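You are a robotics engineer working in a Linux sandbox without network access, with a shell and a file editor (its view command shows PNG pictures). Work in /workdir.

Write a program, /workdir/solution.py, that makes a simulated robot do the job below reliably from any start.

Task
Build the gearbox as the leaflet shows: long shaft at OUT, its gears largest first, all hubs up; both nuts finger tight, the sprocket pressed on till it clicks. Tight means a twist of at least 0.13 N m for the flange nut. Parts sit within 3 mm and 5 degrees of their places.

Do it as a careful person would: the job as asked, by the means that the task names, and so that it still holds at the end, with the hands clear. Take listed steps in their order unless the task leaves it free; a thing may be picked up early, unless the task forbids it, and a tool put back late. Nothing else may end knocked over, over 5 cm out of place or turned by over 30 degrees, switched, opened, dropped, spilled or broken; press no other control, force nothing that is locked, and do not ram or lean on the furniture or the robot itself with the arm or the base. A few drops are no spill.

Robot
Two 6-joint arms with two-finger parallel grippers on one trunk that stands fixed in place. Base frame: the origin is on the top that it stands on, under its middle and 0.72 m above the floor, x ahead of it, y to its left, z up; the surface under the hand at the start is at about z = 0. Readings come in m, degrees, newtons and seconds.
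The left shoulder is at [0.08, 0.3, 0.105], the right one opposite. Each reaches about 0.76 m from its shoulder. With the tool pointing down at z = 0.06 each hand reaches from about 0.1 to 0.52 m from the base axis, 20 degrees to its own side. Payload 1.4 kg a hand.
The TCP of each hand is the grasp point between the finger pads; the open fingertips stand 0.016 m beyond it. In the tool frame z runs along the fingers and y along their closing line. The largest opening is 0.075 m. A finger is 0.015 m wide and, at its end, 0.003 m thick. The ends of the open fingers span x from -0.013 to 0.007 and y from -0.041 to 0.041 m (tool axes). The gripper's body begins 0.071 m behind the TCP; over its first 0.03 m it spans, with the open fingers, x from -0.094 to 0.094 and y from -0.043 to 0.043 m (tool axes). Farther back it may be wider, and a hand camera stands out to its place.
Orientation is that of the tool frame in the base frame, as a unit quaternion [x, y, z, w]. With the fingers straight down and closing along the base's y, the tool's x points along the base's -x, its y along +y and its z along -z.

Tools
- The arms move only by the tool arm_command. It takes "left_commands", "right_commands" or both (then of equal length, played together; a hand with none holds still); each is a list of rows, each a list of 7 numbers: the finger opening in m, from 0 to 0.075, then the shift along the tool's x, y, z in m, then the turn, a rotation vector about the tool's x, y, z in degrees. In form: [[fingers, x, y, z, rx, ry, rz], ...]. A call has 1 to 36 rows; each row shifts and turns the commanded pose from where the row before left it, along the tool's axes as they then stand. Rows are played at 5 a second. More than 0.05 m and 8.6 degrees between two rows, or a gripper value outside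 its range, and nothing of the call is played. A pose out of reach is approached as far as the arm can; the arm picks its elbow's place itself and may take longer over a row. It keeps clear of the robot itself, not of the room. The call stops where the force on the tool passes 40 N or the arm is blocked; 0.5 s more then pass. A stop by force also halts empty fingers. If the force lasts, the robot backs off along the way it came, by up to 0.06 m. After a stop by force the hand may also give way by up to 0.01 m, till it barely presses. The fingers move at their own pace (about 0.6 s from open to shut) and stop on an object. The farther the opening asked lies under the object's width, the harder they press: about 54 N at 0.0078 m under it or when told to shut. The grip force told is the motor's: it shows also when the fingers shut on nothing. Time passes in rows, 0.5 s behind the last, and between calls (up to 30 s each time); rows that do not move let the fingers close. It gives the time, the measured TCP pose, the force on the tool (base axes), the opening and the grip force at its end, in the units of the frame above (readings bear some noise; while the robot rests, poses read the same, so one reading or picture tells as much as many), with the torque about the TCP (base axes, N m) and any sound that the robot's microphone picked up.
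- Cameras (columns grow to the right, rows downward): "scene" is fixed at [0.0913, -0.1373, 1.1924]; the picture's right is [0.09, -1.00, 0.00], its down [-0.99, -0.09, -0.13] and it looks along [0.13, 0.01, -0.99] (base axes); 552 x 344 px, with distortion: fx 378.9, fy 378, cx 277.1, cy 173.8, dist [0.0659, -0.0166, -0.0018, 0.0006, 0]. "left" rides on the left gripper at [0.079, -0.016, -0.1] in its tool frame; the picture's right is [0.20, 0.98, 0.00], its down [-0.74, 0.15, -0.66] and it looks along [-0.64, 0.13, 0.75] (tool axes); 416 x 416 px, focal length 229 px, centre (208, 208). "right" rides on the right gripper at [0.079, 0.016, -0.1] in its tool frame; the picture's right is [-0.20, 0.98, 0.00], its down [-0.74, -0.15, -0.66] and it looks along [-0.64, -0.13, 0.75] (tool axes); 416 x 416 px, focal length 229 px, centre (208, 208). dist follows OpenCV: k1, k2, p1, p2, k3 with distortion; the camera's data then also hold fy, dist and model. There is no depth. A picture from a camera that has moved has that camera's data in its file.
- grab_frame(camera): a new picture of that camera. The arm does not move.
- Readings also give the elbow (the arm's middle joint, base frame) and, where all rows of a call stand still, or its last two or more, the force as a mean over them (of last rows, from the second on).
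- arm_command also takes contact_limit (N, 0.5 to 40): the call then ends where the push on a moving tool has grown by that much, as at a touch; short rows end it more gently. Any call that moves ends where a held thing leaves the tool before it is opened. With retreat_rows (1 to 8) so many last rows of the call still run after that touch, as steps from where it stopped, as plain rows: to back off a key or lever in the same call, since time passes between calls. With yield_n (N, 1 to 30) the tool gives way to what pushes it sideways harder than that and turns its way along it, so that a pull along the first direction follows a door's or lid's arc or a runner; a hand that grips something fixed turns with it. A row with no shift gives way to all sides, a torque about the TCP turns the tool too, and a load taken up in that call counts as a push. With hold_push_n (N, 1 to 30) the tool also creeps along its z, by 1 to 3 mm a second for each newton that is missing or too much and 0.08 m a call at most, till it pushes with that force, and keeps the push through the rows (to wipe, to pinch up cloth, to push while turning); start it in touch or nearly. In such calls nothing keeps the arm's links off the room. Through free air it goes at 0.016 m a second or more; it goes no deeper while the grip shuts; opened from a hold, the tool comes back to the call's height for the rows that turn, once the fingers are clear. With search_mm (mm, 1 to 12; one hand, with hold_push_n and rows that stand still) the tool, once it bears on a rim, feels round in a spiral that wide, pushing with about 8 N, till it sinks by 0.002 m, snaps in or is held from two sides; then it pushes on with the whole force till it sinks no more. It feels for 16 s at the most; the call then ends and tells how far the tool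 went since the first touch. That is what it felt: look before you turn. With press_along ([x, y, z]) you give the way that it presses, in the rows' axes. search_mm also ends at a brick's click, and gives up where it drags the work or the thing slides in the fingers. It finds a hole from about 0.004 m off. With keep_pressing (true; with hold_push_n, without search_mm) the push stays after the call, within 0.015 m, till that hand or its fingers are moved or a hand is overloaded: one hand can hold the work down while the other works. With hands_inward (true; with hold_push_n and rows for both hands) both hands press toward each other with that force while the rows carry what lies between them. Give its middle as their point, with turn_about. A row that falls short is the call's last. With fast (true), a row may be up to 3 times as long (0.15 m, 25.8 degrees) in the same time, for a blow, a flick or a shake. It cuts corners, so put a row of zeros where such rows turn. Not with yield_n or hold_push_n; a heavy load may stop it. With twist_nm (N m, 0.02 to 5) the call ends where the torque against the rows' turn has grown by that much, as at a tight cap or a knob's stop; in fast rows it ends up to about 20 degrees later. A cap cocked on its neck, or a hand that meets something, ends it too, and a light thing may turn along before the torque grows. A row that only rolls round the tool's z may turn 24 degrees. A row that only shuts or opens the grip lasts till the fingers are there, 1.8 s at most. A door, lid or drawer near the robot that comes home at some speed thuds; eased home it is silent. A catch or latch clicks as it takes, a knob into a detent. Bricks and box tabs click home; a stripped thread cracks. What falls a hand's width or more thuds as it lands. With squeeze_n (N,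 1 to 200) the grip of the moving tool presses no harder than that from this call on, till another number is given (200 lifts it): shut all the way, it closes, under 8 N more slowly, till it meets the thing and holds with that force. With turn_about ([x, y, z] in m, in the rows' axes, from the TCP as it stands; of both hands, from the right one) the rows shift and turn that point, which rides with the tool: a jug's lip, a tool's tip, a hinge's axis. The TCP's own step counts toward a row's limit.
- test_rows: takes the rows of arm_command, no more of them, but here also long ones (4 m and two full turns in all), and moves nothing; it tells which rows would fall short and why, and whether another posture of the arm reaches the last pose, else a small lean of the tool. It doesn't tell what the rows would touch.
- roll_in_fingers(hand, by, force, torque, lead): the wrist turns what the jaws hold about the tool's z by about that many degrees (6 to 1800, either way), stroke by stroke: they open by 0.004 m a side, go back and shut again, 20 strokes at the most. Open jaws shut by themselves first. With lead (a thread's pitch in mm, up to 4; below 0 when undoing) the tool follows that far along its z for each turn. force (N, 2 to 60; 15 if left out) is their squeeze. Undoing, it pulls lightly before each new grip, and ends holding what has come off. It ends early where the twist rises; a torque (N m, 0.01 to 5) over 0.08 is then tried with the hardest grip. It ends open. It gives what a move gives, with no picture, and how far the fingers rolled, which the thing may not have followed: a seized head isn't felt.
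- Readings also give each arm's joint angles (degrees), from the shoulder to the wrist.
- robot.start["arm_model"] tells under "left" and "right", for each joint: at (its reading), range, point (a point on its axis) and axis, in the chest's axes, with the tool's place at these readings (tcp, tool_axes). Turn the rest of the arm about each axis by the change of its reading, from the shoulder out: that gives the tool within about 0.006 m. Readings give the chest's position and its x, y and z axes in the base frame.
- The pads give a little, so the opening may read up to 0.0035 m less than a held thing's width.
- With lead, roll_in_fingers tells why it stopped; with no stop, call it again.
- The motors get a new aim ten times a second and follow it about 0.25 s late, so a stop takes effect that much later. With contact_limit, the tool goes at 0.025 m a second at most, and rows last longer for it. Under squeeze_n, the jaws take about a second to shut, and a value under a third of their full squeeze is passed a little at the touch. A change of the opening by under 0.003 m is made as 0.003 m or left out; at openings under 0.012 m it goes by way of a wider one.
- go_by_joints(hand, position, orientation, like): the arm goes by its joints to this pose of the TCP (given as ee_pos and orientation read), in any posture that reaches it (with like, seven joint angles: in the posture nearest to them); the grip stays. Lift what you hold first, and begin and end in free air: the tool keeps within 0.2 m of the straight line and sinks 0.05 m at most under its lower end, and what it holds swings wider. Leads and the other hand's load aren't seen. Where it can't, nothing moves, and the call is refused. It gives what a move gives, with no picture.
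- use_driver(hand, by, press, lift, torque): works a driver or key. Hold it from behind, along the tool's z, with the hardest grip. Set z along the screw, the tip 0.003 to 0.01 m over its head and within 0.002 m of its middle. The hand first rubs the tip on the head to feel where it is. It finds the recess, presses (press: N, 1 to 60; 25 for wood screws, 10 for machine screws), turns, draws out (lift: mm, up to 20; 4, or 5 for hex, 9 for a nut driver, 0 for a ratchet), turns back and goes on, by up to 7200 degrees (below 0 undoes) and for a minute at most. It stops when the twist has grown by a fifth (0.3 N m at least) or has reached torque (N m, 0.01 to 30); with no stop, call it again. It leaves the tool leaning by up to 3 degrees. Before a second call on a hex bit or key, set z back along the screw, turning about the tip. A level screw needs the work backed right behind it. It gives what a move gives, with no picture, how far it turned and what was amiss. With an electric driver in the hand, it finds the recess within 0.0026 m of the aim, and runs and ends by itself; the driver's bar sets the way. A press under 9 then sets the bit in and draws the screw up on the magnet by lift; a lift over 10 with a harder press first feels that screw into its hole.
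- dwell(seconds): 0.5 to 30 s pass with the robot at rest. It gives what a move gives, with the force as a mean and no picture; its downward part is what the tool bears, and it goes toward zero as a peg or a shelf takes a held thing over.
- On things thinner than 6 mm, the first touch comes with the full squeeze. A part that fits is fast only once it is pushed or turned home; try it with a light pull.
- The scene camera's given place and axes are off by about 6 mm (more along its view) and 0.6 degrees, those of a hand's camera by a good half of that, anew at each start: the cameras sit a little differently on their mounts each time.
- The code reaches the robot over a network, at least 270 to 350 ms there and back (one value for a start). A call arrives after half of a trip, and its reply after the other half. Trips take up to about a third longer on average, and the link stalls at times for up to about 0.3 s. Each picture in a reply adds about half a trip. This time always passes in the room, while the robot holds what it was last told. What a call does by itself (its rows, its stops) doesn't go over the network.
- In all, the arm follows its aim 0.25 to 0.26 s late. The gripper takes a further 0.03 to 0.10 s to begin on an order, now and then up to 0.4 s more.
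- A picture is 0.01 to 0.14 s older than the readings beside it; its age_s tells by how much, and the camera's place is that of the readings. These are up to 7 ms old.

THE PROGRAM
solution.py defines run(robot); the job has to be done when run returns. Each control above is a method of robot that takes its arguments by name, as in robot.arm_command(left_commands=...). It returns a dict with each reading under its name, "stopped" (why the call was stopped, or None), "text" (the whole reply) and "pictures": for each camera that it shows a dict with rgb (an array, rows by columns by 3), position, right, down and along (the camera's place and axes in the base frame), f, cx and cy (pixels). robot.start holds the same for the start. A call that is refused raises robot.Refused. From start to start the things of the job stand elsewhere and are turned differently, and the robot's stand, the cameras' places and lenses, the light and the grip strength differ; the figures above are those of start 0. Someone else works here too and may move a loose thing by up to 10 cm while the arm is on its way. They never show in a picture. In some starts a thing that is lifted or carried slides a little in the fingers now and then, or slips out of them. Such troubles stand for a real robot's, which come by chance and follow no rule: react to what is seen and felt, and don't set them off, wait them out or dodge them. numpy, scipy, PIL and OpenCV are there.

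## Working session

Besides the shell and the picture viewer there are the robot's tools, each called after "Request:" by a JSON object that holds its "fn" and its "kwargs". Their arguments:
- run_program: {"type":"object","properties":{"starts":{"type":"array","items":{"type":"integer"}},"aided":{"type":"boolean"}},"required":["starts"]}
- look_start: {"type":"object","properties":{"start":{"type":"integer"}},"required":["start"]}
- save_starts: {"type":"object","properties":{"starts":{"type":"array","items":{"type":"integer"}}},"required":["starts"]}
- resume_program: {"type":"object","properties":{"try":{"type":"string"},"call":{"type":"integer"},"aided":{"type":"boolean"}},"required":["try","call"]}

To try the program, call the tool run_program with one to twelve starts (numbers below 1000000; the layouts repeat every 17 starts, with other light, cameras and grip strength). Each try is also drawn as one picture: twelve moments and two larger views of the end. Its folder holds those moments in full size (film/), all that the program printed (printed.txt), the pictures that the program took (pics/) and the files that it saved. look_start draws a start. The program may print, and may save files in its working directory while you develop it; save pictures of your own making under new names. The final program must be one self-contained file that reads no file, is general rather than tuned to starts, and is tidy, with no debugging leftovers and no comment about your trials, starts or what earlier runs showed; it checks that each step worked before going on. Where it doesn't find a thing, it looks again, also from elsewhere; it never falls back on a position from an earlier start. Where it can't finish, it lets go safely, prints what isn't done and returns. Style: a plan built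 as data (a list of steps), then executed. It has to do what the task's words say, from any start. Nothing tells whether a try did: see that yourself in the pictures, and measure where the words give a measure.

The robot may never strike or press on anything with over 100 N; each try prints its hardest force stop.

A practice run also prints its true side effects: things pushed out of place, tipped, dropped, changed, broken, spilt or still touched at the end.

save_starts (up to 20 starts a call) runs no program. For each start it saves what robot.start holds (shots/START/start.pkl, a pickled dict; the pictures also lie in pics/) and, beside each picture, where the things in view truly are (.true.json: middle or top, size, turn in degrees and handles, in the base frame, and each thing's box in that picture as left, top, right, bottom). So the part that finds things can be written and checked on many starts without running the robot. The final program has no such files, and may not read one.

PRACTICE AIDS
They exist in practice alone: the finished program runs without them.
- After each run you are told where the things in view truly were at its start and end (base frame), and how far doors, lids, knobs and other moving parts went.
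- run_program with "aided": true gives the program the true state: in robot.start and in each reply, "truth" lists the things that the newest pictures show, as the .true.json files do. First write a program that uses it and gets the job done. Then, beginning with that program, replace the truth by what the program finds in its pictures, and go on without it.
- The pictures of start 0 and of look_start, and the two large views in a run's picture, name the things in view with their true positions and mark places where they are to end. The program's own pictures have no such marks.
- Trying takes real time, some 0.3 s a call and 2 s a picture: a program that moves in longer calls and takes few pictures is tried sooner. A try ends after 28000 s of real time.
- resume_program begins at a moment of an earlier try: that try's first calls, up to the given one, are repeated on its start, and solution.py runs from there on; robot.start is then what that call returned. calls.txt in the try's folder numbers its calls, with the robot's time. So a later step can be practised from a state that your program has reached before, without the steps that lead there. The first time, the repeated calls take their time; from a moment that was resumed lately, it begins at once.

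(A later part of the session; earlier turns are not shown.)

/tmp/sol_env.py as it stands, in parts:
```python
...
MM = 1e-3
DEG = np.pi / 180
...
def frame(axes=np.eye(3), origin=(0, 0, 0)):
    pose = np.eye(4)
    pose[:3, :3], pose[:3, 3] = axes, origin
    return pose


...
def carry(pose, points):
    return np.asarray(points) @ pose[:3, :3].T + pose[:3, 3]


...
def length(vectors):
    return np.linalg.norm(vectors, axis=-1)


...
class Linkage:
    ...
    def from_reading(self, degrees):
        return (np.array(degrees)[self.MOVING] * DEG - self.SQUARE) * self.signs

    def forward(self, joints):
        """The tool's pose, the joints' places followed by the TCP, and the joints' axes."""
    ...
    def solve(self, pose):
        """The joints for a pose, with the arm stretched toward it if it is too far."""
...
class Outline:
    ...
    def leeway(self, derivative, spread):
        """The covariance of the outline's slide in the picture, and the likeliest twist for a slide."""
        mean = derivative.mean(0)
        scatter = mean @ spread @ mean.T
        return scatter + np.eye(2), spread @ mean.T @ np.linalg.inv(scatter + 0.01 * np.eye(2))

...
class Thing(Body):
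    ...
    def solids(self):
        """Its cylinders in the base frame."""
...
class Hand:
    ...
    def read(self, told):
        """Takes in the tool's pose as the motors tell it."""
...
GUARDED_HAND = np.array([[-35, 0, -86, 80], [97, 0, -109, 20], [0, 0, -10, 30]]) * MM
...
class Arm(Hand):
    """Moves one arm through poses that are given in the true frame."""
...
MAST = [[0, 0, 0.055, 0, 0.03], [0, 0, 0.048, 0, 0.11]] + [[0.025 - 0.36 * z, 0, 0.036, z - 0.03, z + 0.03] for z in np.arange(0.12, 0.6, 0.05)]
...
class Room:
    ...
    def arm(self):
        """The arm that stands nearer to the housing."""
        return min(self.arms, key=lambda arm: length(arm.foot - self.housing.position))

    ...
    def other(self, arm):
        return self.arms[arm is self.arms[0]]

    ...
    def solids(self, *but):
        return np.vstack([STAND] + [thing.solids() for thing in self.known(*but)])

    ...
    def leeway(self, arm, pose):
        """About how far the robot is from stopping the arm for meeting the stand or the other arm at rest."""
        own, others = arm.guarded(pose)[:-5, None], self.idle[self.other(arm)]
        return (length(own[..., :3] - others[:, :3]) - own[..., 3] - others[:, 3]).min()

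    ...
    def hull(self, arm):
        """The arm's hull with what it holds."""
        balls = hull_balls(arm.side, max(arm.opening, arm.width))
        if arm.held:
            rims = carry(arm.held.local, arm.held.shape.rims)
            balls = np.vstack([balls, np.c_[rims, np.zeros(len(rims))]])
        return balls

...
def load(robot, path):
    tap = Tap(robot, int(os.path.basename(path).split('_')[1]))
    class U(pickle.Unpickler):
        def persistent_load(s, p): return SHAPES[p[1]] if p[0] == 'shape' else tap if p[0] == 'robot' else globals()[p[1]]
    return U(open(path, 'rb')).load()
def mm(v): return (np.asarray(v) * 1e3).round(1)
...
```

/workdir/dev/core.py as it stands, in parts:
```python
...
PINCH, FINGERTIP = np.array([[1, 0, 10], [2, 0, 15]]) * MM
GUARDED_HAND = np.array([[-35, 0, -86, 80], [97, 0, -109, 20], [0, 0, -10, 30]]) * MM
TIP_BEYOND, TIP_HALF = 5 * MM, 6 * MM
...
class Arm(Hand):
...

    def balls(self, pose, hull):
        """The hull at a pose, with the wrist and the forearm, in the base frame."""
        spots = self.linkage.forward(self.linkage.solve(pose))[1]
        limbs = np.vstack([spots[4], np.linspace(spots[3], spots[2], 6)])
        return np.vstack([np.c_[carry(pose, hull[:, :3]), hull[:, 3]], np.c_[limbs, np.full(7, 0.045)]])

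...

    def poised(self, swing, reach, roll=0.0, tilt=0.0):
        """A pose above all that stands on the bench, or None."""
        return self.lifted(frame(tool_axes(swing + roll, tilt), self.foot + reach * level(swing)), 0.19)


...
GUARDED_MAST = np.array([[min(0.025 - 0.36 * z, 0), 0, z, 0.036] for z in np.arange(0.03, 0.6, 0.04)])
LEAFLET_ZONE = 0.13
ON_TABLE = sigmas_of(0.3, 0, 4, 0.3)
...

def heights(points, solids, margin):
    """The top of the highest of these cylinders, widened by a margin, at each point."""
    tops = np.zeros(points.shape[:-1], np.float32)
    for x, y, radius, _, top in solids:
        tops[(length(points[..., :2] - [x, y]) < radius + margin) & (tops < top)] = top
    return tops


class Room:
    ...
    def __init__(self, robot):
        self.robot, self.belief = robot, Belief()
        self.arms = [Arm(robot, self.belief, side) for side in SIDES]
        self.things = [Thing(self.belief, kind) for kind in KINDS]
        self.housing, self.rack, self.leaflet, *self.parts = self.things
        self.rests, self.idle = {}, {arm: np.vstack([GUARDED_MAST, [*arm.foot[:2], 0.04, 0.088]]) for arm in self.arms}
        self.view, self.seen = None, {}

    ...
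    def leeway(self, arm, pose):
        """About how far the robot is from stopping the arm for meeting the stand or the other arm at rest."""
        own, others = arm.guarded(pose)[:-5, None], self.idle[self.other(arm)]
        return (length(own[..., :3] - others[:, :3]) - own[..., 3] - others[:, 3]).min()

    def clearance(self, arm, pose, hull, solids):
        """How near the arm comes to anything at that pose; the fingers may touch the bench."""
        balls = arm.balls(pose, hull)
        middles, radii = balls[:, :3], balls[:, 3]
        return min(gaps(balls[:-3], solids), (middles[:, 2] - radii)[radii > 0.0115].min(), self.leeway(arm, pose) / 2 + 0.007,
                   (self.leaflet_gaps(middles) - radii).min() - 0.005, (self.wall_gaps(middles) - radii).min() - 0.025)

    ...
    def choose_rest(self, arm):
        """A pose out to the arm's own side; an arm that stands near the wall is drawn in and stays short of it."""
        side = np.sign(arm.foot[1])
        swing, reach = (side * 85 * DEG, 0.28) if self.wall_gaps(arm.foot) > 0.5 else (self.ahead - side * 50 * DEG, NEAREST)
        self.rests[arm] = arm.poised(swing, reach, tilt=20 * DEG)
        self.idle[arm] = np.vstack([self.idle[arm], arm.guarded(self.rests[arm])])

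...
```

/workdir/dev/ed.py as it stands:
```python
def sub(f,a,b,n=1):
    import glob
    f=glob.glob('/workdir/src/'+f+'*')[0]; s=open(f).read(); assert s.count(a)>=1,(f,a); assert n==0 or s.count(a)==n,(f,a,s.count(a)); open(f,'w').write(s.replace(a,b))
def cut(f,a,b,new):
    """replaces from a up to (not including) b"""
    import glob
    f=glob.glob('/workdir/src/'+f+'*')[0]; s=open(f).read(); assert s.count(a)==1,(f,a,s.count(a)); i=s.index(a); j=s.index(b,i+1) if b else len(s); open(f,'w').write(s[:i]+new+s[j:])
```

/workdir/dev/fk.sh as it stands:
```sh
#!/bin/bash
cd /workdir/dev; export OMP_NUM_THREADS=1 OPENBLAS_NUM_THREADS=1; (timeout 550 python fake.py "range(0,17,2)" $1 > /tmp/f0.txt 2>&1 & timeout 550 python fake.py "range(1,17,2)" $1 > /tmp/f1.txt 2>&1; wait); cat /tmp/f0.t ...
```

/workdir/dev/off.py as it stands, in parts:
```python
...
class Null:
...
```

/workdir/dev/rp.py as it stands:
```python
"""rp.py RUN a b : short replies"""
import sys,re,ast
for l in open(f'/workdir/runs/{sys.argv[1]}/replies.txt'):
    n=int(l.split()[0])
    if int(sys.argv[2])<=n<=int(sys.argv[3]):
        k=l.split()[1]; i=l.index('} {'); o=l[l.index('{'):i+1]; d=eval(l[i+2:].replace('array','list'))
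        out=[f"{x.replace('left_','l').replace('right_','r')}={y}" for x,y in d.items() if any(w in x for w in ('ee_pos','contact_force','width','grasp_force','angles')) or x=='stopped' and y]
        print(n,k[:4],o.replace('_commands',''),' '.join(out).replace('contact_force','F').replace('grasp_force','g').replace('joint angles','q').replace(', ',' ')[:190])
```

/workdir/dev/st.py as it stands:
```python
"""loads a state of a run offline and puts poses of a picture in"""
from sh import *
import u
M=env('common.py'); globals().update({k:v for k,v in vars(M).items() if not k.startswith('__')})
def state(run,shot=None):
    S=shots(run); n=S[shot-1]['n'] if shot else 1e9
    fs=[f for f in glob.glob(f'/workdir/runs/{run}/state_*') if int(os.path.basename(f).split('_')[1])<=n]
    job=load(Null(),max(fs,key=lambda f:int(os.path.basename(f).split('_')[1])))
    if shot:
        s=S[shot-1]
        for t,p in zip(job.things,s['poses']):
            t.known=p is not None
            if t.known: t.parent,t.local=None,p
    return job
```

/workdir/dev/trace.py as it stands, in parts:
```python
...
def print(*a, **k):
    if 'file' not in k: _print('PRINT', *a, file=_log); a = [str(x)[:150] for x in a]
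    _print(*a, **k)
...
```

```bash
cd /workdir/dev; cat > gfit2.py <<'E'
from st import *
from scipy.optimize import least_squares
B,F=pickle.load(open('/workdir/dev/gB.pkl','rb'))
job=load(Null(),'/workdir/runs/025_start46/state_142_4.pkl'); arm=job.arms[0]; L=arm.linkage
def prep(S):
    P=np.array([s[1] for s in S]); W=np.array([s[2] for s in S]); SP=np.array([L.forward(L.solve(s[1]))[1] for s in S]); return P,W,SP
def seg(p,a,b):
    ab=b-a; t=np.clip(((p-a)*ab).sum(-1)/np.maximum((ab*ab).sum(-1),1e-12),0,1); return length(p-a-t[...,None]*ab)
NH=int(sys.argv[1])
def parts(x,P,W,SP):
    H=x[:4*NH].reshape(NH,4)*MM; o=x[4*NH:]*MM
    c=np.einsum('nij,kj->nki',P[:,:3,:3],H[:,:3])+P[:,None,:3,3]; r=np.tile(H[:,3],(len(P),1))
    base=seg(c,np.array([.06,.3,o[0]]),np.array([.06,.3,o[1]]))-r-.05
    upper=seg(c,SP[:,None,1],SP[:,None,2])-r-o[2]
    limbs=np.concatenate([SP[:,4:5],SP[:,3:4],SP[:,3:4]*.75+.25*SP[:,2:3],SP[:,3:4]*.5+.5*SP[:,2:3]],1); lr=np.array([o[3],o[4],o[5],o[5]])
    c2=np.concatenate([c,limbs],1); r2=np.c_[r,np.tile(lr,(len(P),1))]
    mast=seg(c2,np.array([o[6],0,o[7]]),np.array([o[8],0,o[9]]))-r2-o[10]
    mast2=seg(c2,np.array([o[8],0,o[9]]),np.array([o[11],0,.5]))-r2-o[12]
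    return base.min(1),upper.min(1),np.minimum(mast,mast2).min(1)
def f(x,*d): return np.min(parts(x,*d),0)/MM
b,fr=prep(B),prep(F); own=np.array([s[0] for s in B])
best=None
for seed in range(int(sys.argv[2])):
    rng=np.random.default_rng(seed)
    H0=np.array([[-35,0,-86,70],[90,-15,-109,30],[0,0,-10,25],[-44,0,-150,40],[0,30,-80,30],[0,-30,-80,30],[-70,0,-80,30]])[:NH]+rng.normal(0,12,(NH,4))
    x0=np.r_[H0.ravel(),np.array([20,100,30,50,50,50,0,30,0,100,36,-150,36])+rng.normal(0,8,13)]
    r=least_squares(lambda x:np.r_[f(x,*b),np.minimum(f(x,*fr),0),(x-x0)*.02],x0,loss='cauchy',f_scale=4,max_nfev=120)
    if best is None or r.cost<best.cost: best=r
x=best.x; print(best.cost); print(x[:4*NH].reshape(NH,4).round(0)); print(x[4*NH:].round(0))
e=f(x,*b); 
for o in (True,False): print(o,np.percentile(e[own==o],[0,2,5,25,50,75,95,98,100]).round(1))
print('free',np.percentile(f(x,*fr),[0,2,5,25]).round(1)); print(np.bincount(np.argmin(parts(x,*b),0)))
for k in np.argsort(-e)[:12]: print(B[k][0],e[k].round(),mm(B[k][1][:3,3]),(L.solve(B[k][1])/DEG).round(),B[k][2])
E
export OMP_NUM_THREADS=1; (python gfit2.py 3 8 > /tmp/g3.txt & python gfit2.py 5 8 > /tmp/g5.txt; wait); cat /tmp/g3.txt /tmp/g5.txt
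```

```text
4506.893125606628
[[ -44.    5.  -77.   96.]
 [  83.  -19. -121.   56.]
 [  -7.   -1.  -32.   67.]]
[  21.   18.    9.   81.   39.   46.   12.   26.   -9.   68.    6. -132.   -8.]
True [-53.  -18.1 -11.7  -3.2   0.3   3.7  23.2  28.8  46.6]
False [-52.6 -11.7  -8.5  -1.8   0.2   3.1  11.8  19.9  36.1]
free [-36.5 -17.   -4.6   8.3]
[ 96 269 153]
True 47.0 [ 46.3 431.3  50. ] [106.  15.  31. -11.   0.  31.] 0.045
False 36.0 [179.   95.7 100. ] [-97.  -2.  41. -26.  42. -72.] 0.0
True 36.0 [ 77.9 429.8  50. ] [ 92. -16.  46. -23.   3.  46.] 0.03
True 32.0 [ 97.6 421.3  30. ] [ 90.   9.  40. -13.   2.  78.] 0.0
True 31.0 [121.2 201.4  50. ] [-54.  11.  35.  -8. -16. -62.] 0.0
True 31.0 [ 42.7 443.   20. ] [101. -27.  58. -37.   9.  56.] 0.045
False 30.0 [130.2  42.8  50. ] [-100.  -14.   56.  -66.   55.   61.] 0.0
True 29.0 [ 51.2 434.7  30. ] [107. -20.  53. -32.  -1.  41.] 0.03
True 29.0 [ 87.3 430.2  30. ] [105.  -7.  50. -30. -16.  22.] 0.03
True 29.0 [ 71.5 440.5  20. ] [113.  -9.  53. -33. -12.  47.] 0.03
True 27.0 [ 34.  445.7  30. ] [ 82. -37.  62. -39.   4. -52.] 0.0
True 27.0 [ 30.5 414.2  30. ] [124.  20.  36. -16. -10.  12.] 0.0
4292.18203256766
[[ -44.    5.  -79.   70.]
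 [  84.  -19. -118.   28.]
 [  -6.   -1.  -29.   40.]
 [  36.   -1. -226.   42.]
 [ -16.   25. -103.   15.]]
[   5.  103.   36.   47.   75.   49.   21.   32.   -5.   85.   22. -153.   16.]
True [-34.1 -18.1 -11.4  -2.6   0.7   3.9  26.2  36.1  61.6]
False [-45.  -11.5  -8.   -1.6   0.2   2.7  13.1  18.6  33.2]
free [-16.5  -6.2  -1.8   7.7]
[ 54 313 151]
True 62.0 [ 46.3 431.3  50. ] [106.  15.  31. -11.   0.  31.] 0.045
True 46.0 [ 95.1 181.1  20. ] [-35.  20.  44. -22. -22.  23.] 0.03
True 45.0 [ 97.6 421.3  30. ] [ 90.   9.  40. -13.   2.  78.] 0.0
True 45.0 [ 50.3 425.6  20. ] [117.   2.  46. -28. -10.  25.] 0.0
True 44.0 [121.2 201.4  50. ] [-54.  11.  35.  -8. -16. -62.] 0.0
True 42.0 [ 77.9 429.8  50. ] [ 92. -16.  46. -23.   3.  46.] 0.03
True 40.0 [ 71.5 440.5  20. ] [113.  -9.  53. -33. -12.  47.] 0.03
True 36.0 [ 51.2 434.7  30. ] [107. -20.  53. -32.  -1.  41.] 0.03
True 35.0 [ 87.3 430.2  30. ] [105.  -7.  50. -30. -16.  22.] 0.03
False 33.0 [130.2  42.8  50. ] [-100.  -14.   56.  -66.   55.   61.] 0.0
True 33.0 [117.5 211.   30. ] [-22.  22.  41. -17. -17.  16.] 0.03
True 32.0 [ 30.5 414.2  30. ] [124.  20.  36. -16. -10.  12.] 0.0
```

```bash
cd /workdir; python - <<'E'
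import cv2
im=cv2.imread('start0/pics/000_scene.png'); print(im.shape)
cv2.imwrite('v/a.png',cv2.resize(im[140:300,120:440],None,fx=3,fy=3,interpolation=cv2.INTER_CUBIC))
E
ls runs/029_start11 runs/029_start11/film | head -40
```

```text
(344, 552, 3)
runs/029_start11:
calls.txt
film
film.png
log.txt
pics
printed.txt
replies.txt
shots.pkl
solution.py
state_116_2.pkl
state_163_3.pkl
state_178_4.pkl
state_211_5.pkl
state_236_6.pkl
state_46_0.pkl
state_60_1.pkl

runs/029_start11/film:
00_0s.png
01_38s.png
02_97s.png
03_160s.png
04_217s.png
05_317s.png
06_377s.png
07_514s.png
08_641s.png
09_808s.png
10_963s.png
11_1017s.png
```

View /workdir/v/a.png

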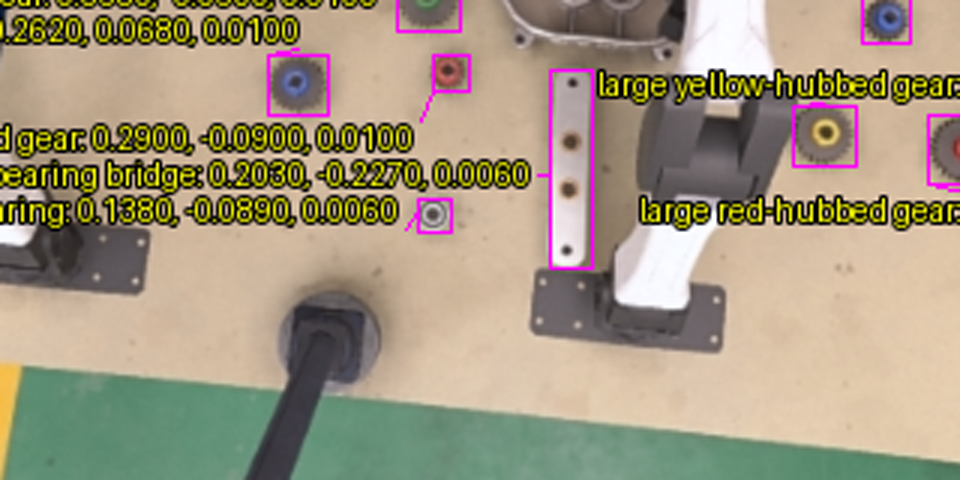

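```bash
cd /workdir/dev; python - <<'E'
s=open('gfit2.py').read()
s=s.replace("    upper=seg","    plate=seg(c,np.array([.06,.3-o[13],o[14]]),np.array([.06,.3+o[13],o[14]]))-r-o[15]; base=np.minimum(base,plate)\n    upper=seg")
s=s.replace("-150,36])+rng.normal(0,8,13)","-150,36,70,10,40])+rng.normal(0,8,16)")
s=s.replace("r=np.tile(H[:,3],(len(P),1))","r=np.tile(H[:,3],(len(P),1))")
open('gfit2.py','w').write(s)
E
export OMP_NUM_THREADS=1; (python gfit2.py 4 12 > /tmp/g3.txt & python gfit2.py 6 10 > /tmp/g5.txt; wait); cat /tmp/g3.txt /tmp/g5.txt
```

```text
2370.7686691890044
[[ -20.    1.  -70.   36.]
 [  83.  -19. -118.    6.]
 [  -9.    1.   -5.   13.]
 [ -77.  -20.  -63.   10.]]
[  30.  135.   59.   20.   60.   43.    1.   32.   26.   26.   39. -187.   42.   73.   41.   50.]
True [-15.9 -10.4  -7.7  -2.7   0.1   2.5   5.2   7.9  18.4]
False [-11.3  -6.5  -5.1  -1.6   0.2   3.2  10.   18.1  31.9]
free [-11.2  -4.6  -1.9   5.6]
[114 250 154]
False 32.0 [130.2  42.8  50. ] [-100.  -14.   56.  -66.   55.   61.] 0.0
False 23.0 [82.7 87.  50. ] [-95.  -7.  38. -32.   1. -60.] 0.045
False 22.0 [132.  -46.7  20. ] [-92.  23.  14. -34.  43.  95.] 0.075
False 18.0 [179.   95.7 100. ] [-97.  -2.  41. -26.  42. -72.] 0.0
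True 18.0 [169.2 347.3  50. ] [ 71.   1.  50. -15. -18.  65.] 0.0
False 18.0 [160.1  68.2  50. ] [-91.  -8.  47. -45.  52.  82.] 0.03
False 16.0 [149.7 -31.4  20. ] [-86.  22.  14. -33.  37.  90.] 0.0
True 15.0 [134.4  75.   50. ] [ -97.   -1.   40.  -27.   22. -111.] 0.045
False 12.0 [212.6  85.2  30. ] [-90.  10.  50. -53.  47. -81.] 0.0
False 12.0 [ 73.8  58.3 150. ] [-83.  -7.  14.  -5.   9. 107.] 0.03
True 11.0 [ 91.2 164.6  30. ] [-86. -23.  54. -34.  -3. -42.] 0.045
False 10.0 [65.8 36.1 50. ] [-67.  24.  16. -18. -25.  46.] 0.0
2140.467290495847
[[ -58.   -1.  -71.   57.]
 [  85.  -19. -117.   27.]
 [ -11.    1.  -12.   39.]
 [ -26.    6. -167.   36.]
 [  -8.   36.  -76.   26.]
 [  -9.  -22.  -65.   35.]]
[ 101.  102.   35.   20.   73.   33.   19.   24.   -6.   82.   25. -136.   14.   75.   42.   26.]
True [-13.7  -9.1  -7.1  -2.3   0.1   2.    5.7   8.9  19.5]
False [-11.8  -6.1  -4.5  -1.5   0.4   2.8  11.9  19.4  31.4]
free [-7.1 -2.9 -1.6  6.8]
[148 217 153]
False 31.0 [130.2  42.8  50. ] [-100.  -14.   56.  -66.   55.   61.] 0.0
False 25.0 [212.6  85.2  30. ] [-90.  10.  50. -53.  47. -81.] 0.0
False 23.0 [179.   95.7 100. ] [-97.  -2.  41. -26.  42. -72.] 0.0
False 21.0 [132.  -46.7  20. ] [-92.  23.  14. -34.  43.  95.] 0.075
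True 19.0 [134.4  75.   50. ] [ -97.   -1.   40.  -27.   22. -111.] 0.045
False 15.0 [ 97.9  14.5 200. ] [-107.   -9.   16.  -20.   59.   76.] 0.045
False 13.0 [160.1  68.2  50. ] [-91.  -8.  47. -45.  52.  82.] 0.03
False 13.0 [65.8 36.1 50. ] [-67.  24.  16. -18. -25.  46.] 0.0
False 12.0 [67.8 29.6 50. ] [-68.  21.  18. -21. -23.  51.] 0.0
False 12.0 [149.7 -31.4  20. ] [-86.  22.  14. -33.  37.  90.] 0.0
False 11.0 [70.4 26.  50. ] [-70.  28.   9. -14. -20.  40.] 0.045
True 11.0 [121.2 201.4  50. ] [-54.  11.  35.  -8. -16. -62.] 0.0
```

```bash
cd /workdir/dev; cat > gfit3.py <<'E'
from st import *
from scipy.optimize import least_squares
B,F=pickle.load(open('/workdir/dev/gB.pkl','rb'))
job=load(Null(),'/workdir/runs/025_start46/state_142_4.pkl'); arm=job.arms[0]; L=arm.linkage
print(mm(L.links),mm(L.base))
def prep(S):
    P=np.array([s[1] for s in S]); W=np.array([s[2] for s in S]); FW=[L.forward(L.solve(s[1])) for s in S]; return P,np.array([f[2] for f in FW]),np.array([f[1] for f in FW])
def seg(p,a,b):
    ab=b-a; t=np.clip(((p-a)*ab).sum(-1)/np.maximum((ab*ab).sum(-1),1e-12),0,1); return length(p-a-t[...,None]*ab)
NH=int(sys.argv[1])
def parts(x,P,HG,SP):
    H=x[:4*NH].reshape(NH,4)*MM; o=x[4*NH:]*MM
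    c=np.einsum('nij,kj->nki',P[:,:3,:3],H[:,:3])+P[:,None,:3,3]; r=np.tile(H[:,3],(len(P),1))
    plate=seg(c,np.array([.06,.3-o[0],o[1]]),np.array([.06,.3+o[0],o[1]]))-r-.026
    upper=seg(c,SP[:,None,1],SP[:,None,2])-r-o[2]
    base=length(c-[.06,.3,o[3]])-r-o[4]
    limbs=np.stack([SP[:,4]+o[5]*HG[:,4]+o[6]*np.cross(HG[:,4],HG[:,3]),SP[:,3],SP[:,3]*.8+.2*SP[:,2],SP[:,3]*.6+.4*SP[:,2]],1); lr=np.array([o[7],o[8],o[8],o[8]])
    c2=np.concatenate([c,limbs],1); r2=np.c_[r,np.tile(lr,(len(P),1))]
    foot=length(c2-[o[9],0,o[10]])-r2-o[11]
    mast=seg(c2,np.array([o[12],0,.05]),np.array([o[13],0,.5]))-r2-o[14]
    return plate.min(1),base.min(1),upper.min(1),foot.min(1),mast.min(1)
def f(x,*d): return np.min(parts(x,*d),0)/MM
b,fr=prep(B),prep(F); own=np.array([s[0] for s in B])
best=None
def res(x,x0):
    e=f(x,*b); return np.r_[np.where(e>0,2*e,e),np.minimum(f(x,*fr),0),(x-x0)*.03]
for seed in range(int(sys.argv[2])):
    rng=np.random.default_rng(seed)
    H0=np.array([[-58,0,-71,57],[85,-19,-117,27],[-11,0,-12,39],[-26,0,-167,36],[-8,30,-72,30],[-8,-30,-72,30],[-30,0,-130,40]])[:NH]+rng.normal(0,6,(NH,4))
    x0=np.r_[H0.ravel(),np.array([75,42,35,100,50,0,0,50,50,10,30,30,0,-140,20])+rng.normal(0,12,15)]
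    r=least_squares(res,x0,args=(x0,),loss='soft_l1',f_scale=6,max_nfev=100)
    if best is None or r.cost<best.cost: best=r
x=best.x; print(best.cost); print(x[:4*NH].reshape(NH,4).round(0)); print(x[4*NH:].round(0))
e=f(x,*b); 
for o in (True,False): print(o,np.percentile(e[own==o],[0,2,5,25,50,75,95,98,100]).round(1))
print('free',np.percentile(f(x,*fr),[0,2,5,25]).round(1)); print(np.bincount(np.argmin(parts(x,*b),0)))
for k in np.argsort(-e)[:6]: print(B[k][0],e[k].round(),mm(B[k][1][:3,3]),(L.solve(B[k][1])/DEG).round(),B[k][2])
E
export OMP_NUM_THREADS=1; (python gfit3.py 4 14 > /tmp/g3.txt & python gfit3.py 6 12 > /tmp/g5.txt; wait); cat /tmp/g3.txt /tmp/g5.txt
```

```text
[[  20.    -0.     0. ]
 [  -0.     0.   264.1]
 [ 245.    -0.    59.9]
 [  -0.     0.   -74. ]
 [   0.     0.     0. ]
 [ -43.9   -0.  -166.3]] [ 59.8 300.  104.9]
6756.181722314594
[[ -42.    3.  -75.   73.]
 [  84.  -18. -118.   32.]
 [  -6.    0.   -9.   40.]
 [ -23.    8. -172.   37.]]
[  71.   46.   33.  105.   46.   73.  -26.   35.   49.   -3.   30.   42.   16. -155.   11.]
True [-18.  -14.7 -10.6  -4.9  -1.3   0.9   3.8   5.9   8.6]
False [-13.  -11.8 -10.3  -3.9  -0.9   1.3   5.3   7.    9.4]
free [-17.   -6.8  -5.1   2.9]
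[107  25 232  89  65]
False 9.0 [104.8  62.4  20. ] [-82.  -1.  39. -46.  -6. -37.] 0.045
False 9.0 [102.7  83.   50. ] [-83.  22.  14. -12.  -3. -33.] 0.03
True 9.0 [121.2 201.4  50. ] [-54.  11.  35.  -8. -16. -62.] 0.0
True 9.0 [ 91.2 164.6  30. ] [-86. -23.  54. -34.  -3. -42.] 0.045
True 8.0 [ 24.7 425.1  50. ] [ 96.  18.  31. -11.   6.  -8.] 0.045
True 8.0 [136.4 364.5 100. ] [ 43. -55.  50. -16. -12. -47.] 0.0
[[  20.    -0.     0. ]
 [  -0.     0.   264.1]
 [ 245.    -0.    59.9]
 [  -0.     0.   -74. ]
 [   0.     0.     0. ]
 [ -43.9   -0.  -166.3]] [ 59.8 300.  104.9]
4798.323273039881
[[ -61.   -2.  -70.   60.]
 [  84.  -18. -118.   32.]
 [  -7.    1.   -4.   40.]
 [ -28.   -4. -173.   34.]
 [ -14.   26.  -71.   41.]
 [ -10.  -12.  -62.   47.]]
[  72.   45.   32.  101.   47.   72.  -25.   38.   61.   -2.   27.   42.   16. -159.   11.]
True [-16.8 -10.9  -8.7  -4.2  -1.3   0.8   3.2   4.6   6.1]
False [-12.6 -10.1  -7.6  -3.1  -0.9   1.2   4.1   5.1   9. ]
free [-12.3  -6.1  -4.    2.5]
[110  33 221  93  61]
False 9.0 [104.8  62.4  20. ] [-82.  -1.  39. -46.  -6. -37.] 0.045
False 6.0 [102.7  83.   50. ] [-83.  22.  14. -12.  -3. -33.] 0.03
True 6.0 [ 71.5 440.5  20. ] [113.  -9.  53. -33. -12.  47.] 0.03
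True 6.0 [137.4 -24.9  20. ] [-75.  17.  18. -39.  10.  67.] 0.03
True 6.0 [ 24.7 425.1  50. ] [ 96.  18.  31. -11.   6.  -8.] 0.045
True 5.0 [ 42.7 443.   20. ] [101. -27.  58. -37.   9.  56.] 0.045
```

```bash
cd /workdir/dev; grep -n "leant" ../runs/029_start11/replies.txt | cut -c1-900 | head -3; cat > t40.py <<'E'
from st import *
job=state('029_start11'); arm=job.arms[0]; L=arm.linkage
q=L.from_reading([-1,25,0,110,68,123,-50]); T,sp,h=L.forward(q); print(mm(sp)); print(mm(sp[4]+.072*h[4]-.025*np.cross(h[4],h[3])))
for t in job.things[:5]: print(t.kind,mm(t.position),t.shape.tall)
print(mm(job.rack.solids()))
E
python t40.py
```

```text
291:291 arm_command {'left_commands': 24} {'stopped': None, 't': 802.2, 'left_ee_pos': [0.3027, 0.4241, 0.0457], 'left_orientation': [0.445, 0.828, 0.169, -0.297], 'left_contact_force': [0.1, -0.3, 1.5], 'left_torque': [0.01, 0.03, 0.01], 'left_width': 0.0377, 'left_grasp_force': 49.4, 'left_joint angles': [-1.0, 25.1, 0.0, 110.0, 68.3, 123.4, -50.4], "left joints allow a turn about the tool's z of": [60.0, -180.0], 'the left forearm leant on something, up to 8 N': '', 'stops so far': '1, the hardest at 47 N'}
293:293 arm_command {'left_commands': 3} {'stopped': None, 't': 804.6, 'left_ee_pos': [0.2977, 0.4266, 0.0301], 'left_orientation': [0.443, 0.829, 0.156, -0.304], 'left_contact_force': [-0.7, -0.9, -0.7], 'left_torque': [0.04, 0.01, -0.01], 'left_width': 0.0377, 'left_grasp_force': 50.0, 'left_joint angles': [-1.9, 27.2, 0.0, 111.2, 66.1, 122.6, -50.9], "left joints allow a turn about the tool's z of": [60.0, -180.0], 'the left forearm leant on something, up to 10 N': '', 'stops so far': '1, the hardest at 47 N'}
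295:295 arm_command {'left_commands': 5} {'stopped': None, 't': 807.7, 'left_ee_pos': [0.2982, 0.4266, 0.0265], 'left_orientation': [0.44, 0.831, 0.156, -0.303], 'left_contact_force': [-1.1, -0.1, 1.3], 'left_torque': [-0.06, 0.05, 0.02], 'left_width': 0.0377, 'left_grasp_force': 50.3, 'left_joint angles': [-2.0, 27.6, 0.0, 111.4, 65.3, 122.5, -50.7], "left joints allow a turn about the tool's z of": [60.0, -180.0], 'the left forearm leant on something, up to 7 N': '', 'stops so far': '1, the hardest at 47 N'}
[[ 60.2 299.9 104.9]
 [ 80.2 300.2 104.9]
 [191.7 302.2 344.3]
 [407.3 306.  213.4]
 [378.4 305.5 145.2]
 [378.4 305.5 145.2]
 [303.  423.   44.9]]
[434.9 306.4  94.1]
housing [346.7 114.   -0.2] 0.1375
rack [462.3 314.7  -0.1] 0.019Traceback (most recent call last):
  File "/workdir/dev/t40.py", line 4, in <module>
    for t in job.things[:5]: print(t.kind,mm(t.position),t.shape.tall)
                                                         ^^^^^^^^^^^^
  File "/tmp/sol_env.py", line 446, in tall
    return max(solid[4] for solid in self.solids) * MM
           ~~~^^^^^^^^^^^^^^^^^^^^^^^^^^^^^^^^^^^
ValueError: max() iterable argument is empty
```

```bash
cd /workdir/dev; grep -n "47 N" ../runs/029_start11/replies.txt | head -1 | cut -c1-700;  n=$(grep -n "47 N" ../runs/029_start11/replies.txt | head -1 | cut -d: -f1); python rp.py 029_start11 $((n-6)) $((n+1)); cat > t40.py <<'E'
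from st import *
job=state('029_start11'); arm=job.arms[0]; L=arm.linkage
q=L.from_reading([98,-5,0,153,28,134,-91]); T,sp,h=L.forward(q); print(mm(sp)); print(mm(sp[4]+.072*h[4]-.025*np.cross(h[4],h[3])))
print(mm(job.housing.solids())[::6])
E
python t40.py
```

```text
278:278 arm_command {'left_commands': 3} {'stopped': 'stopped in row 2 (left hand): the force on the tool passed its limit at 47 N (the readings are from after the stop); the commanded pose is now the measured one', 't': 758.4, 'left_ee_pos': [0.1775, 0.0928, 0.0279], 'left_orientation': [0.925, -0.071, 0.369, 0.049], 'left_contact_force': [0.7, 1.4, 2.8], 'left_torque': [-0.01, 0.28, 0.03], 'left_width': 0.0637, 'left_grasp_force': 0.1, 'left_joint angles': [98.5, -5.1, 0.0, 153.3, 28.5, 133.6, -91.6], "left joints allow a turn about the tool's z of": [20.0, 0.0], 'stops so far': '1, the hardest at 47 N', 'stopped in row 2 (left hand)': 'the force on the tool passed its limit at 47 N (the r
272 grab {'camera': 'left'} 
273 arm_ {'left': 4} lee_pos=[0.1632 0.1085 0.0355] lF=[-0.7 -0.6 0.1] lwidth=0.0637 lg=0.0 lq=[103.9 -4.6 0.0 150.7 39.8 133.7 -80.8]
274 arm_ {'left': 2} lee_pos=[0.1637 0.1088 0.0361] lF=[-1.1 -0.1 -0.3] lwidth=0.0637 lg=0.0 lq=[103.9 -4.8 0.0 150.9 39.9 133.9 -80.9]
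275 grab {'camera': 'left'} 
276 arm_ {'left': 4} lee_pos=[0.177 0.0936 0.0279] lF=[-12.1 6.3 21.6] lwidth=0.0632 lg=0.1 lq=[98.7 -5.0 0.0 153.3 28.6 133.8 -91.1]
277 arm_ {'left': 3} lee_pos=[0.1784 0.0946 0.0253] lF=[-17.4 8.9 31.6] lwidth=0.0634 lg=0.0 lq=[98.3 -4.4 0.0 153.5 28.2 133.8 -91.5]
278 arm_ {'left': 3} stopped=stopped in row 2 (left hand): the force on the tool passed its limit at 47 N (the readings are from after the stop); the commanded pose is now the measured one lee_pos=[0.1775 0.0928
279 arm_ {'left': 2} lee_pos=[0.1775 0.0926 0.028] lF=[0.2 1.9 4.1] lwidth=0.0637 lg=0.0 lq=[98.5 -5.1 0.0 153.3 28.4 133.6 -91.6]
[[ 60.2 299.9 104.9]
 [ 57.4 280.1 104.9]
 [ 60.6 302.9 368. ]
 [ 35.5 124.1 191.9]
 [ 34.8 118.9 118.1]
 [ 34.8 118.9 118.1]
 [179.5  91.5  29.4]]
[24.5 46.1 98.2]
[[346.3 202.   14.5  -0.2  59.8]
 [405.7 118.    4.   -0.2  28.3]
 [405.7 110.5   4.   -0.2  28.3]
 [287.7 117.5   4.   -0.2  28.3]
 [287.7 110.    4.   -0.2  28.3]
 [404.7 163.    4.   -0.2  28.3]
 [288.2 162.6   4.   -0.2  28.3]
 [398.8 185.    4.   -0.2  28.3]
 [294.  184.6   4.   -0.2  28.3]
 [384.8 203.    4.   -0.2  28.3]
 [307.8 202.7   4.   -0.2  28.3]
 [365.1 214.4   4.   -0.2  28.3]
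 [327.5 214.2   4.   -0.2  28.3]
 [346.8  69.   56.   -0.2  11.3]
 [410.4 192.3  11.   -0.2  13.8]]
```

```bash
cd /workdir/dev; cat ed.py; grep -n "idle\|guarded\|GUARDED\|leeway\|\.balls(" ../src/*.py | grep -v "^../src/[ef]_"; python - <<'E'
from ed import *
sub('e_','GUARDED_HAND = np.array([[-35, 0, -86, 80], [97, 0, -109, 20], [0, 0, -10, 30]]) * MM',
 'GUARDED_HAND = np.array([[-61, 0, -70, 60], [84, -18, -118, 32], [-7, 0, -4, 40], [-28, 0, -173, 34], [-12, 20, -67, 46], [-12, -20, -67, 46]]) * MM')
cut('e_','    def balls(self','    def poised','''    def limbs(self, joints):
        """Points along the arm: the wrist's motor, the wrist, six on the forearm and eight on the upper arm."""
        _, spots, hinges = self.linkage.forward(joints)
        motor = spots[4] + 0.072 * hinges[4] - 0.025 * np.cross(hinges[4], hinges[3])
        return np.vstack([motor, spots[4], np.linspace(spots[3], spots[2], 6), np.linspace(spots[2], spots[1], 9)[1:]])

    def balls(self, pose, hull):
        """The hull at a pose, with the wrist and the forearm, in the base frame."""
        limbs = np.c_[self.limbs(self.linkage.solve(pose))[:8], [0.036] + [0.045] * 7]
        return np.vstack([np.c_[carry(pose, hull[:, :3]), hull[:, 3]], limbs])

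    def guarded(self, pose):
        """Balls round the hand and the limbs, placed as the robot reads them; it keeps them clear of itself."""
        joints = self.linkage.solve(pose) - self.errors[0]
        hand = carry(self.linkage.forward(joints)[0], GUARDED_HAND[:, :3] * [1, np.sign(self.foot[1]), 1])
        return np.c_[np.vstack([hand, self.limbs(joints)]), np.r_[GUARDED_HAND[:, 3], [0.038] * 2, [0.061] * 6, [0.032] * 8]]

''')
cut('f_','STAND = ','LEAFLET_ZONE','''PLINTHS = [[0.06, y, 0.058, 0, 0.17] for y in (-0.3, 0.3)] + [[0.06, y, 0.044, 0, 0.02] for y in (-0.37, -0.23, 0.23, 0.37)]
STAND = np.array(PLINTHS + MAST)
GUARDED_MAST = np.array([[0, 0, 0.027, 0.042]] + [[0.035 - 0.39 * z, 0, z, 0.012] for z in np.arange(0.05, 0.6, 0.025)])
GUARDED_PLINTH = np.array([[0, 0, 0.101, 0.047]] + [[0, y, 0.045, 0.026] for y in np.linspace(-0.072, 0.072, 7)])
''')
sub('f_','''def heights(''','''def apart(balls, others):
    """The least distance between two sets of balls."""
    return (length(balls[:, None, :3] - others[:, :3]) - balls[:, 3:] - others[:, 3]).min()


def heights(''')
sub('f_',"{arm: np.vstack([GUARDED_MAST, [*arm.foot[:2], 0.04, 0.088]]) for arm in self.arms}","{arm: GUARDED_PLINTH + [*arm.foot, 0] for arm in self.arms}")
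cut('f_','        """About how far the robot is from','    def clearance','''        """About how far the robot is from stopping the arm for meeting itself, the stand or the other arm at rest."""
        own = arm.guarded(pose)
        return min(apart(own[:-8], np.vstack([GUARDED_MAST, self.idle[self.other(arm)]])),
                   apart(own[:len(GUARDED_HAND)], np.vstack([own[-8:], GUARDED_PLINTH + [*arm.foot, 0]])))

''')
sub('f_','self.leeway(arm, pose) / 2 + 0.007','self.leeway(arm, pose) - 0.002')
sub('f_',"np.vstack([self.idle[arm], arm.guarded(self.rests[arm])])","np.vstack([self.idle[arm], np.maximum(arm.guarded(self.rests[arm]), [-np.inf] * 3 + [0.07])])")
E
cat > t41.py <<'E'
from st import *
B,F=pickle.load(open('/workdir/dev/gB.pkl','rb'))
job=load(Null(),'/workdir/runs/025_start46/state_142_4.pkl'); arm=job.arms[0]
job.idle={a:GUARDED_PLINTH+[*a.foot,0] for a in job.arms}
Arm.errors=property(lambda s:np.zeros((3,6)))
print(np.percentile([job.leeway(arm,b[1]) for b in B],[0,2,25,50,75,98,100])*1e3)
E
python t41.py; ./fk.sh 1
```

```text
def sub(f,a,b,n=1):
    import glob
    f=glob.glob('/workdir/src/'+f+'*')[0]; s=open(f).read(); assert s.count(a)>=1,(f,a); assert n==0 or s.count(a)==n,(f,a,s.count(a)); open(f,'w').write(s.replace(a,b))
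def cut(f,a,b,new):
    """replaces from a up to (not including) b"""
    import glob
    f=glob.glob('/workdir/src/'+f+'*')[0]; s=open(f).read(); assert s.count(a)==1,(f,a,s.count(a)); i=s.index(a); j=s.index(b,i+1) if b else len(s); open(f,'w').write(s[:i]+new+s[j:])
../src/c_vision.py:179:    def leeway(self, derivative, spread):
../src/c_vision.py:190:        scatter, gain = self.leeway(derivative, spread)
../src/c_vision.py:245:            scatter, gain = self.leeway(self.lay(best.twist)[2], spread)
[-18.13 -10.48  -5.07  -1.95   0.78   5.03   8.43]
0 100 t=533 cpu=42 r0 l-25+r0 r-30 r-25 r-5 r-25 r-20 r-10 r-5 r-10 r-5 r-10 r0 r-15 r-20 r-20
2 102 t=618 cpu=51 l0 <l [653. 410.]>[595. 465.] [-12.  32. -90.   0.]>+l-25+l0 l-10 l-15 l-10 l-30 l-10 l-15 l6(14)+l-10 r0+l-15 l-10 l-20 l-10 l-15 r-5+l-15 l-25
4 104 t=545 cpu=37 l0 l0 l0 l-10 l-10 l-35 l-10 l-15 l-10 l-20 l-10 l-10 l-5 l-15 l-25 r0+l-15
6 106 t=598 cpu=114 l-40 <l [676. 404.]>[619. 460.] [-24.  36. -90.   0.]>+l-30+l0 l0 l-10 l18(17)+l-10 l-25 l-10 l-15 l-10 r0+l-15 l-10 l-15 l-5 l-15 l-15 l-15
8 108 t=580 cpu=42 l0 l-5 l-10 l-15 l-10 l-25 l-10 r0+l-15 l-10 l-15 l-10 l0+l-15 l-15 l-15 l-25 r-15+l-15
10 110 t=637 cpu=52 l0 l-35+l0 l0 l-10 l-10 l-25 l-10 l-15 l-10 r-5+l-15 l-10 l-25 l-5 l-15 r-30+l-15 r0+l-15
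12 112 t=605 cpu=67 l0 l-5 l0 l-5 l-5 l-25 r0+l-5 l-25 l-5 r0+l-10 l-5 l-20 l0(18) l-25 l-15 r0+l-10
14 114 t=515 cpu=64 l-5 l-35 l-25 l-20 l-5 l-40 l-10 l-10 l-5 r0(19)+l-10 l-5 l-10 l0(16) l-20(14) l-15 l-10
16 116 t=561 cpu=52 l-40+r0 l0+r0 r-25 r-20 r-10 r-25 r-10 r-10 r-5 r-15 r-5 r-10 r0 r-15 r-15 r-10
1 101 t=576 cpu=50 r-5 l-5+r0 r-30 r-25 r-5 r-25 r-10 r-10 r-10 r-10 r-5 r-10 r0 r6+r-15 r0+r-15 r-10
3 103 t=573 cpu=31 l0 l0 l0 l-5 l-10 l-35(12) l-10 l-15 l-10 l-25 l-10 l-15 l-10 l-15 r0+l-15 r0+l-15
5 105 t=580 cpu=69 l-40+l-5 l-30+l0 l0 l-10 l-10 l-30 l-10 l-15 l-10 l-30 l-10 l-30 l-30 l-15 l-20 r0+l-15
7 107 t=580 cpu=92 l-20+r0 l0+r0 r-25 r-20 r-10 r-25 r-10 r-10(19) r-10 r-15 r-10 r-25 r0 <r [ 156. -280.]>[ 225. -240.] [  0. -24. -90.   0.]>+r-15 r-20(17) r-15
9 109 t=605 cpu=55 l-40+l0 <l [823. 235.]>[672. 366.] [-24.  64.  90.   0.]>+l-40 l-40 l-30 l-15 l-25(11) l-15 l-15 l-15 r0+l-15 l-15 l-15 l-25 l-15 l-15 r0+l-15
11 111 t=599 cpu=60 l0 l-5 l0 l-5 l-10 l-25 l-10 l-15 l-5(14) r0+l-15 l-10 l-15 l-20 l-15 r0+l-15 r-35+l-15
13 113 t=565 cpu=102 l0(15)+r0 l-30+r0 r0 r-5 r-5 r-25 r-5 r-10 r-5 r-35 r-5 r-15 r0 r-15 r-30+r-15 r-10
```

```bash
cd /workdir/dev; grep -n "slide\|RESULT\|~~\|^==" ../runs/025_start43/log.txt | head -30 | cut -c1-220; python rp.py 025_start43 97 125 | cut -c1-260; cat trace.py
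```

```text
44:== bearing on the OUT side 201.5 call 53
61:== bearing on the IN side 280.0 call 97
62:  97 slide_attitude None
63:  97 slide_attitude [814.9 258.9  -0.1] -> [665.6 316.6  -0.1] [-24.  60.  90.   0.]
72:  115 slide_attitude None
73:  115 slide_attitude None
74:  115 slide_attitude [815.  257.4  -0. ] -> [660.1 383.9  -0. ] [-24.  60.  90.   0.]
97 grab {'camera': 'left'} 
98 arm_ {'left': 29} lee_pos=[0.8039 0.2383 0.0971] lF=[-11.4 0.1 -1.3] lwidth=0.0 lg=37.8 lq=[1.8 70.1 0.0 35.8 8.3 63.0 -105.7]
99 arm_ {'left': 2} lee_pos=[0.8052 0.2427 0.097] lF=[-3.5 0.0 0.7] lwidth=0.0 lg=36.9 lq=[1.5 70.9 0.0 34.1 9.6 63.0 -106.2]
100 grab {'camera': 'left'} 
101 arm_ {'left': 5} lee_pos=[0.808 0.2455 0.0614] lF=[-2.4 0.1 0.4] lwidth=0.0 lg=37.2 lq=[1.4 74.2 0.0 35.1 5.9 63.4 -106.4]
102 grab {'camera': 'left'} 
103 arm_ {'left': 3} lee_pos=[0.8077 0.2456 0.0466] lF=[-3.5 0.5 0.6] lwidth=0.0 lg=37.1 lq=[1.3 75.0 0.0 36.9 3.2 63.4 -106.4]
104 grab {'camera': 'left'} 
105 arm_ {'left': 12} lee_pos=[0.8118 0.2439 0.0368] lF=[-36.0 0.4 3.5] lwidth=0.0 lg=36.9 lq=[1.4 80.2 0.0 26.9 10.0 63.1 -107.5]
106 arm_ {'left': 36} lee_pos=[0.6558 0.3014 0.0567] lF=[0.1 0.2 -1.4] lwidth=0.0 lg=37.6 lq=[-3.9 36.5 0.0 103.8 -20.1 62.7 -107.2]
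107 arm_ {'left': 4} lee_pos=[0.656 0.3011 0.0838] lF=[0.0 0.8 -1.0] lwidth=0.0 lg=37.4 lq=[-3.8 33.3 0.0 102.0 -15.0 62.8 -107.2]
108 grab {'camera': 'left'} 
109 arm_ {'left': 2} lee_pos=[0.6561 0.3012 0.0842] lF=[-0.4 0.0 -0.9] lwidth=0.0 lg=37.0 lq=[-3.8 33.3 0.0 101.9 -15.0 62.8 -107.2]
110 arm_ {'left': 3} lee_pos=[0.6563 0.3018 0.0843] lF=[-0.4 -0.5 -0.9] lwidth=0.0081 lg=0.1 lq=[-3.9 33.3 0.0 101.9 -15.0 62.7 -107.2]
111 arm_ {'left': 8} lee_pos=[0.657 0.3015 0.1771] lF=[-1.8 -0.3 -1.8] lwidth=0.0081 lg=0.1 lq=[-3.9 25.7 0.0 90.9 3.4 62.8 -107.2]
112 arm_ {'right': 2} ree_pos=[0.2299 -0.3001 0.1918] rF=[0.1 0.2 -0.1] rwidth=0.0751 rg=0.1 rq=[0.9 -27.3 0.0 109.3 78.9 90.8 -0.7]
113 arm_ {'right': 3} ree_pos=[0.2299 -0.3001 0.1918] rF=[0.4 -0.4 -0.8] rwidth=0.0751 rg=0.1 rq=[0.9 -27.3 0.0 109.3 78.9 90.8 -0.7]
114 arm_ {'left': 12} lee_pos=[0.5998 0.332 0.1935] lF=[-3.0 0.8 -1.9] lwidth=0.0751 lg=0.1 lq=[0.7 41.6 0.0 37.8 72.1 88.1 -88.3]
115 grab {'camera': 'left'} 
116 arm_ {'left': 15} lee_pos=[0.8061 0.2443 0.0999] lF=[-5.6 0.2 -0.6] lwidth=0.0 lg=36.3 lq=[1.6 70.3 0.0 35.3 8.0 64.2 -106.2]
117 grab {'camera': 'left'} 
118 arm_ {'left': 5} lee_pos=[0.8038 0.2435 0.0571] lF=[1.3 -0.4 1.0] lwidth=0.0 lg=35.5 lq=[1.6 72.2 0.0 39.9 3.2 63.9 -106.3]
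119 arm_ {'left': 2} lee_pos=[0.8036 0.244 0.0568] lF=[-11.2 -0.1 1.1] lwidth=0.0 lg=35.8 lq=[1.5 72.2 0.0 40.3 2.6 63.6 -106.3]
120 arm_ {'left': 2} lee_pos=[0.8045 0.242 0.0569] lF=[8.0 0.4 -0.8] lwidth=0.0 lg=36.3 lq=[1.7 72.4 0.0 40.2 2.1 63.4 -106.3]
121 grab {'camera': 'left'} 
122 arm_ {'left': 3} lee_pos=[0.8065 0.2401 0.0599] lF=[-9.3 0.9 -0.1] lwidth=0.0 lg=35.9 lq=[1.8 75.8 0.0 29.9 11.9 63.4 -106.6]
123 arm_ {'left': 3} lee_pos=[0.8038 0.2398 0.045] lF=[-2.3 -0.1 -0.3] lwidth=0.0 lg=36.3 lq=[1.8 77.5 0.0 28.0 14.6 63.5 -106.6]
124 arm_ {'left': 2} lee_pos=[0.8049 0.2406 0.0438] lF=[-3.1 0.1 -0.2] lwidth=0.0 lg=36.1 lq=[1.7 78.2 0.0 26.8 14.8 63.5 -106.6]
125 grab {'camera': 'left'} 
# ---------------- dev trace
_log = open('log.txt', 'a', buffering=1)
def log(*a): print(*a, file=_log)
def rel(room, th): return tw(twist_between(np.eye(4), inverse(room.housing.pose) @ th.pose))
def tr(room, th):
    c = [t for t in room.robot.truth or [] if kind_of(t['name']) == th.kind]
    t = min(c, key=lambda t: length(np.array(t['centre']) - th.position), default=None)
    return t and f"true {mm(t['centre'][:2])} z{mm(t['foot_top_z'])} tilt {t['tilt']} yaw {t['yaw']}" or ''
def traced(cls, name, show):
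    fn = getattr(cls, name)
    def wrap_(s, *a, **k):
        try: r = fn(s, *a, **k)
        except Trouble as e:
            if not getattr(e, 'logged', 0): log('   !!', s.robot.n, name, e); e.logged = 1
            raise
        log(f'  {s.robot.n} {name}', show(s, r, *a)); return r
    setattr(cls, name, wrap_)
def sounds(arm): return {k[:40]: str(v)[:90] for k, v in arm.reply.items() if k not in ('t', 'stopped', 'text', 'pictures', 'truth', 'stops so far', 'arm_model') and k.split('_')[0] not in SIDES and 'chest' not in k and 'joints allow' not in k} or ''
traced(Room, 'look', lambda s, r, arm, *th: f"{arm.side[0]}{len(SHOTS)} {r} " + (f"{th[0].kind} {rel(s, th[0])} at {mm(th[0].position)} {tr(s, th[0])}" if th else ''))
traced(Handler, 'close_on', lambda s, r, arm, th: f"{arm.side} {th.kind} w {mm(arm.width)} tilt {np.arccos(min(1, -arm.pose[2, 2])) / DEG:.0f} yaw {yaw_of(arm.pose) / DEG:.0f} at {mm(th.position)}")
traced(Handler, "put_down", lambda s, r, arm, place, pitch=0, *a: f"{mm(place[:3, 3])} yaw {heading(place[:3, 0]) / DEG:.0f} pitch {pitch / DEG:.0f} tilt {np.arccos(min(1, -arm.pose[2, 2])) / DEG:.0f}")
traced(Rescuer, "pick_fallen", lambda s, r, th: f"{r.side} {th.kind} w {mm(r.width)} lean {lean_of(th.pose) / DEG:.0f} alpha {tilt_against(th.local) / DEG:.0f} at {mm(th.shape.middle(th.pose))} {tr(s, th)}")
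traced(Scout, "inspect", lambda s, r, th, p: f"{th.kind} at {mm(p)} -> {th.known} fallen {th.fallen} lean {lean_of(th.pose) / DEG:.0f} {mm(th.shape.middle(th.pose))} {tr(s, th)}")
traced(Builder, 'push', lambda s, r, poses, *a: f"aim {mm((poses[-1] @ s.arm.held.local)[2, 3])} got {rel(s, s.arm.held)} F {s.arm.force}")
traced(Builder, 'press', lambda s, r, p, *a: f"{mm(p - s.housing.position)}")
traced(Builder, 'lies_home', lambda s, r, *a: r)
traced(Builder, 'stroke', lambda s, r, nut, y, h: f"{r[0]} turned {r[1] / DEG:.0f} stop {r[2]} h {h:.1f} T {s.arm.reply[s.arm.side + '_torque']}")
traced(Scout, 'adopt', lambda s, r, arm, th, pose: f"{th.kind} {s.seen.get(th)} {mm(pose[:2, 3])}")
traced(Handler, 'slide_attitude', lambda s, r, arm, th, end: r and f"{mm(th.position)} -> {mm(end)} {(np.array(r) / [DEG, DEG, DEG, MM]).round()}")
_push = Linkage.pushing
_play = Arm.play
def play2(s, rows, **o):
    r = _play(s, rows, **o)
    if rows and (sounds(s) or r and 'twist' not in r or s.held and s.held.kind == 'sprocket' and s.force[2] > 5): log('   ~~', s.robot.n, sounds(s), str(r)[:70], mm(s.pose[:3, 3]), s.force, s.held and tw(twist_between(np.eye(4), s.held.pose))[:2])
    return r
Arm.play = play2
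_carry, _run, _init = Job.carry_out, run, Job.__init__
def carry2(s, step):
    save(s, str(len(s.fitted))); log('==', step, s.arm.reply['t'], 'call', s.robot.n); _carry(s, step)
Job.carry_out = carry2
_print = print
def print(*a, **k):
    if 'file' not in k: _print('PRINT', *a, file=_log); a = [str(x)[:150] for x in a]
    _print(*a, **k)
def run(robot):
    try: _run(Tap(robot))
    finally: pickle.dump(SHOTS, open('shots.pkl', 'wb'))
```

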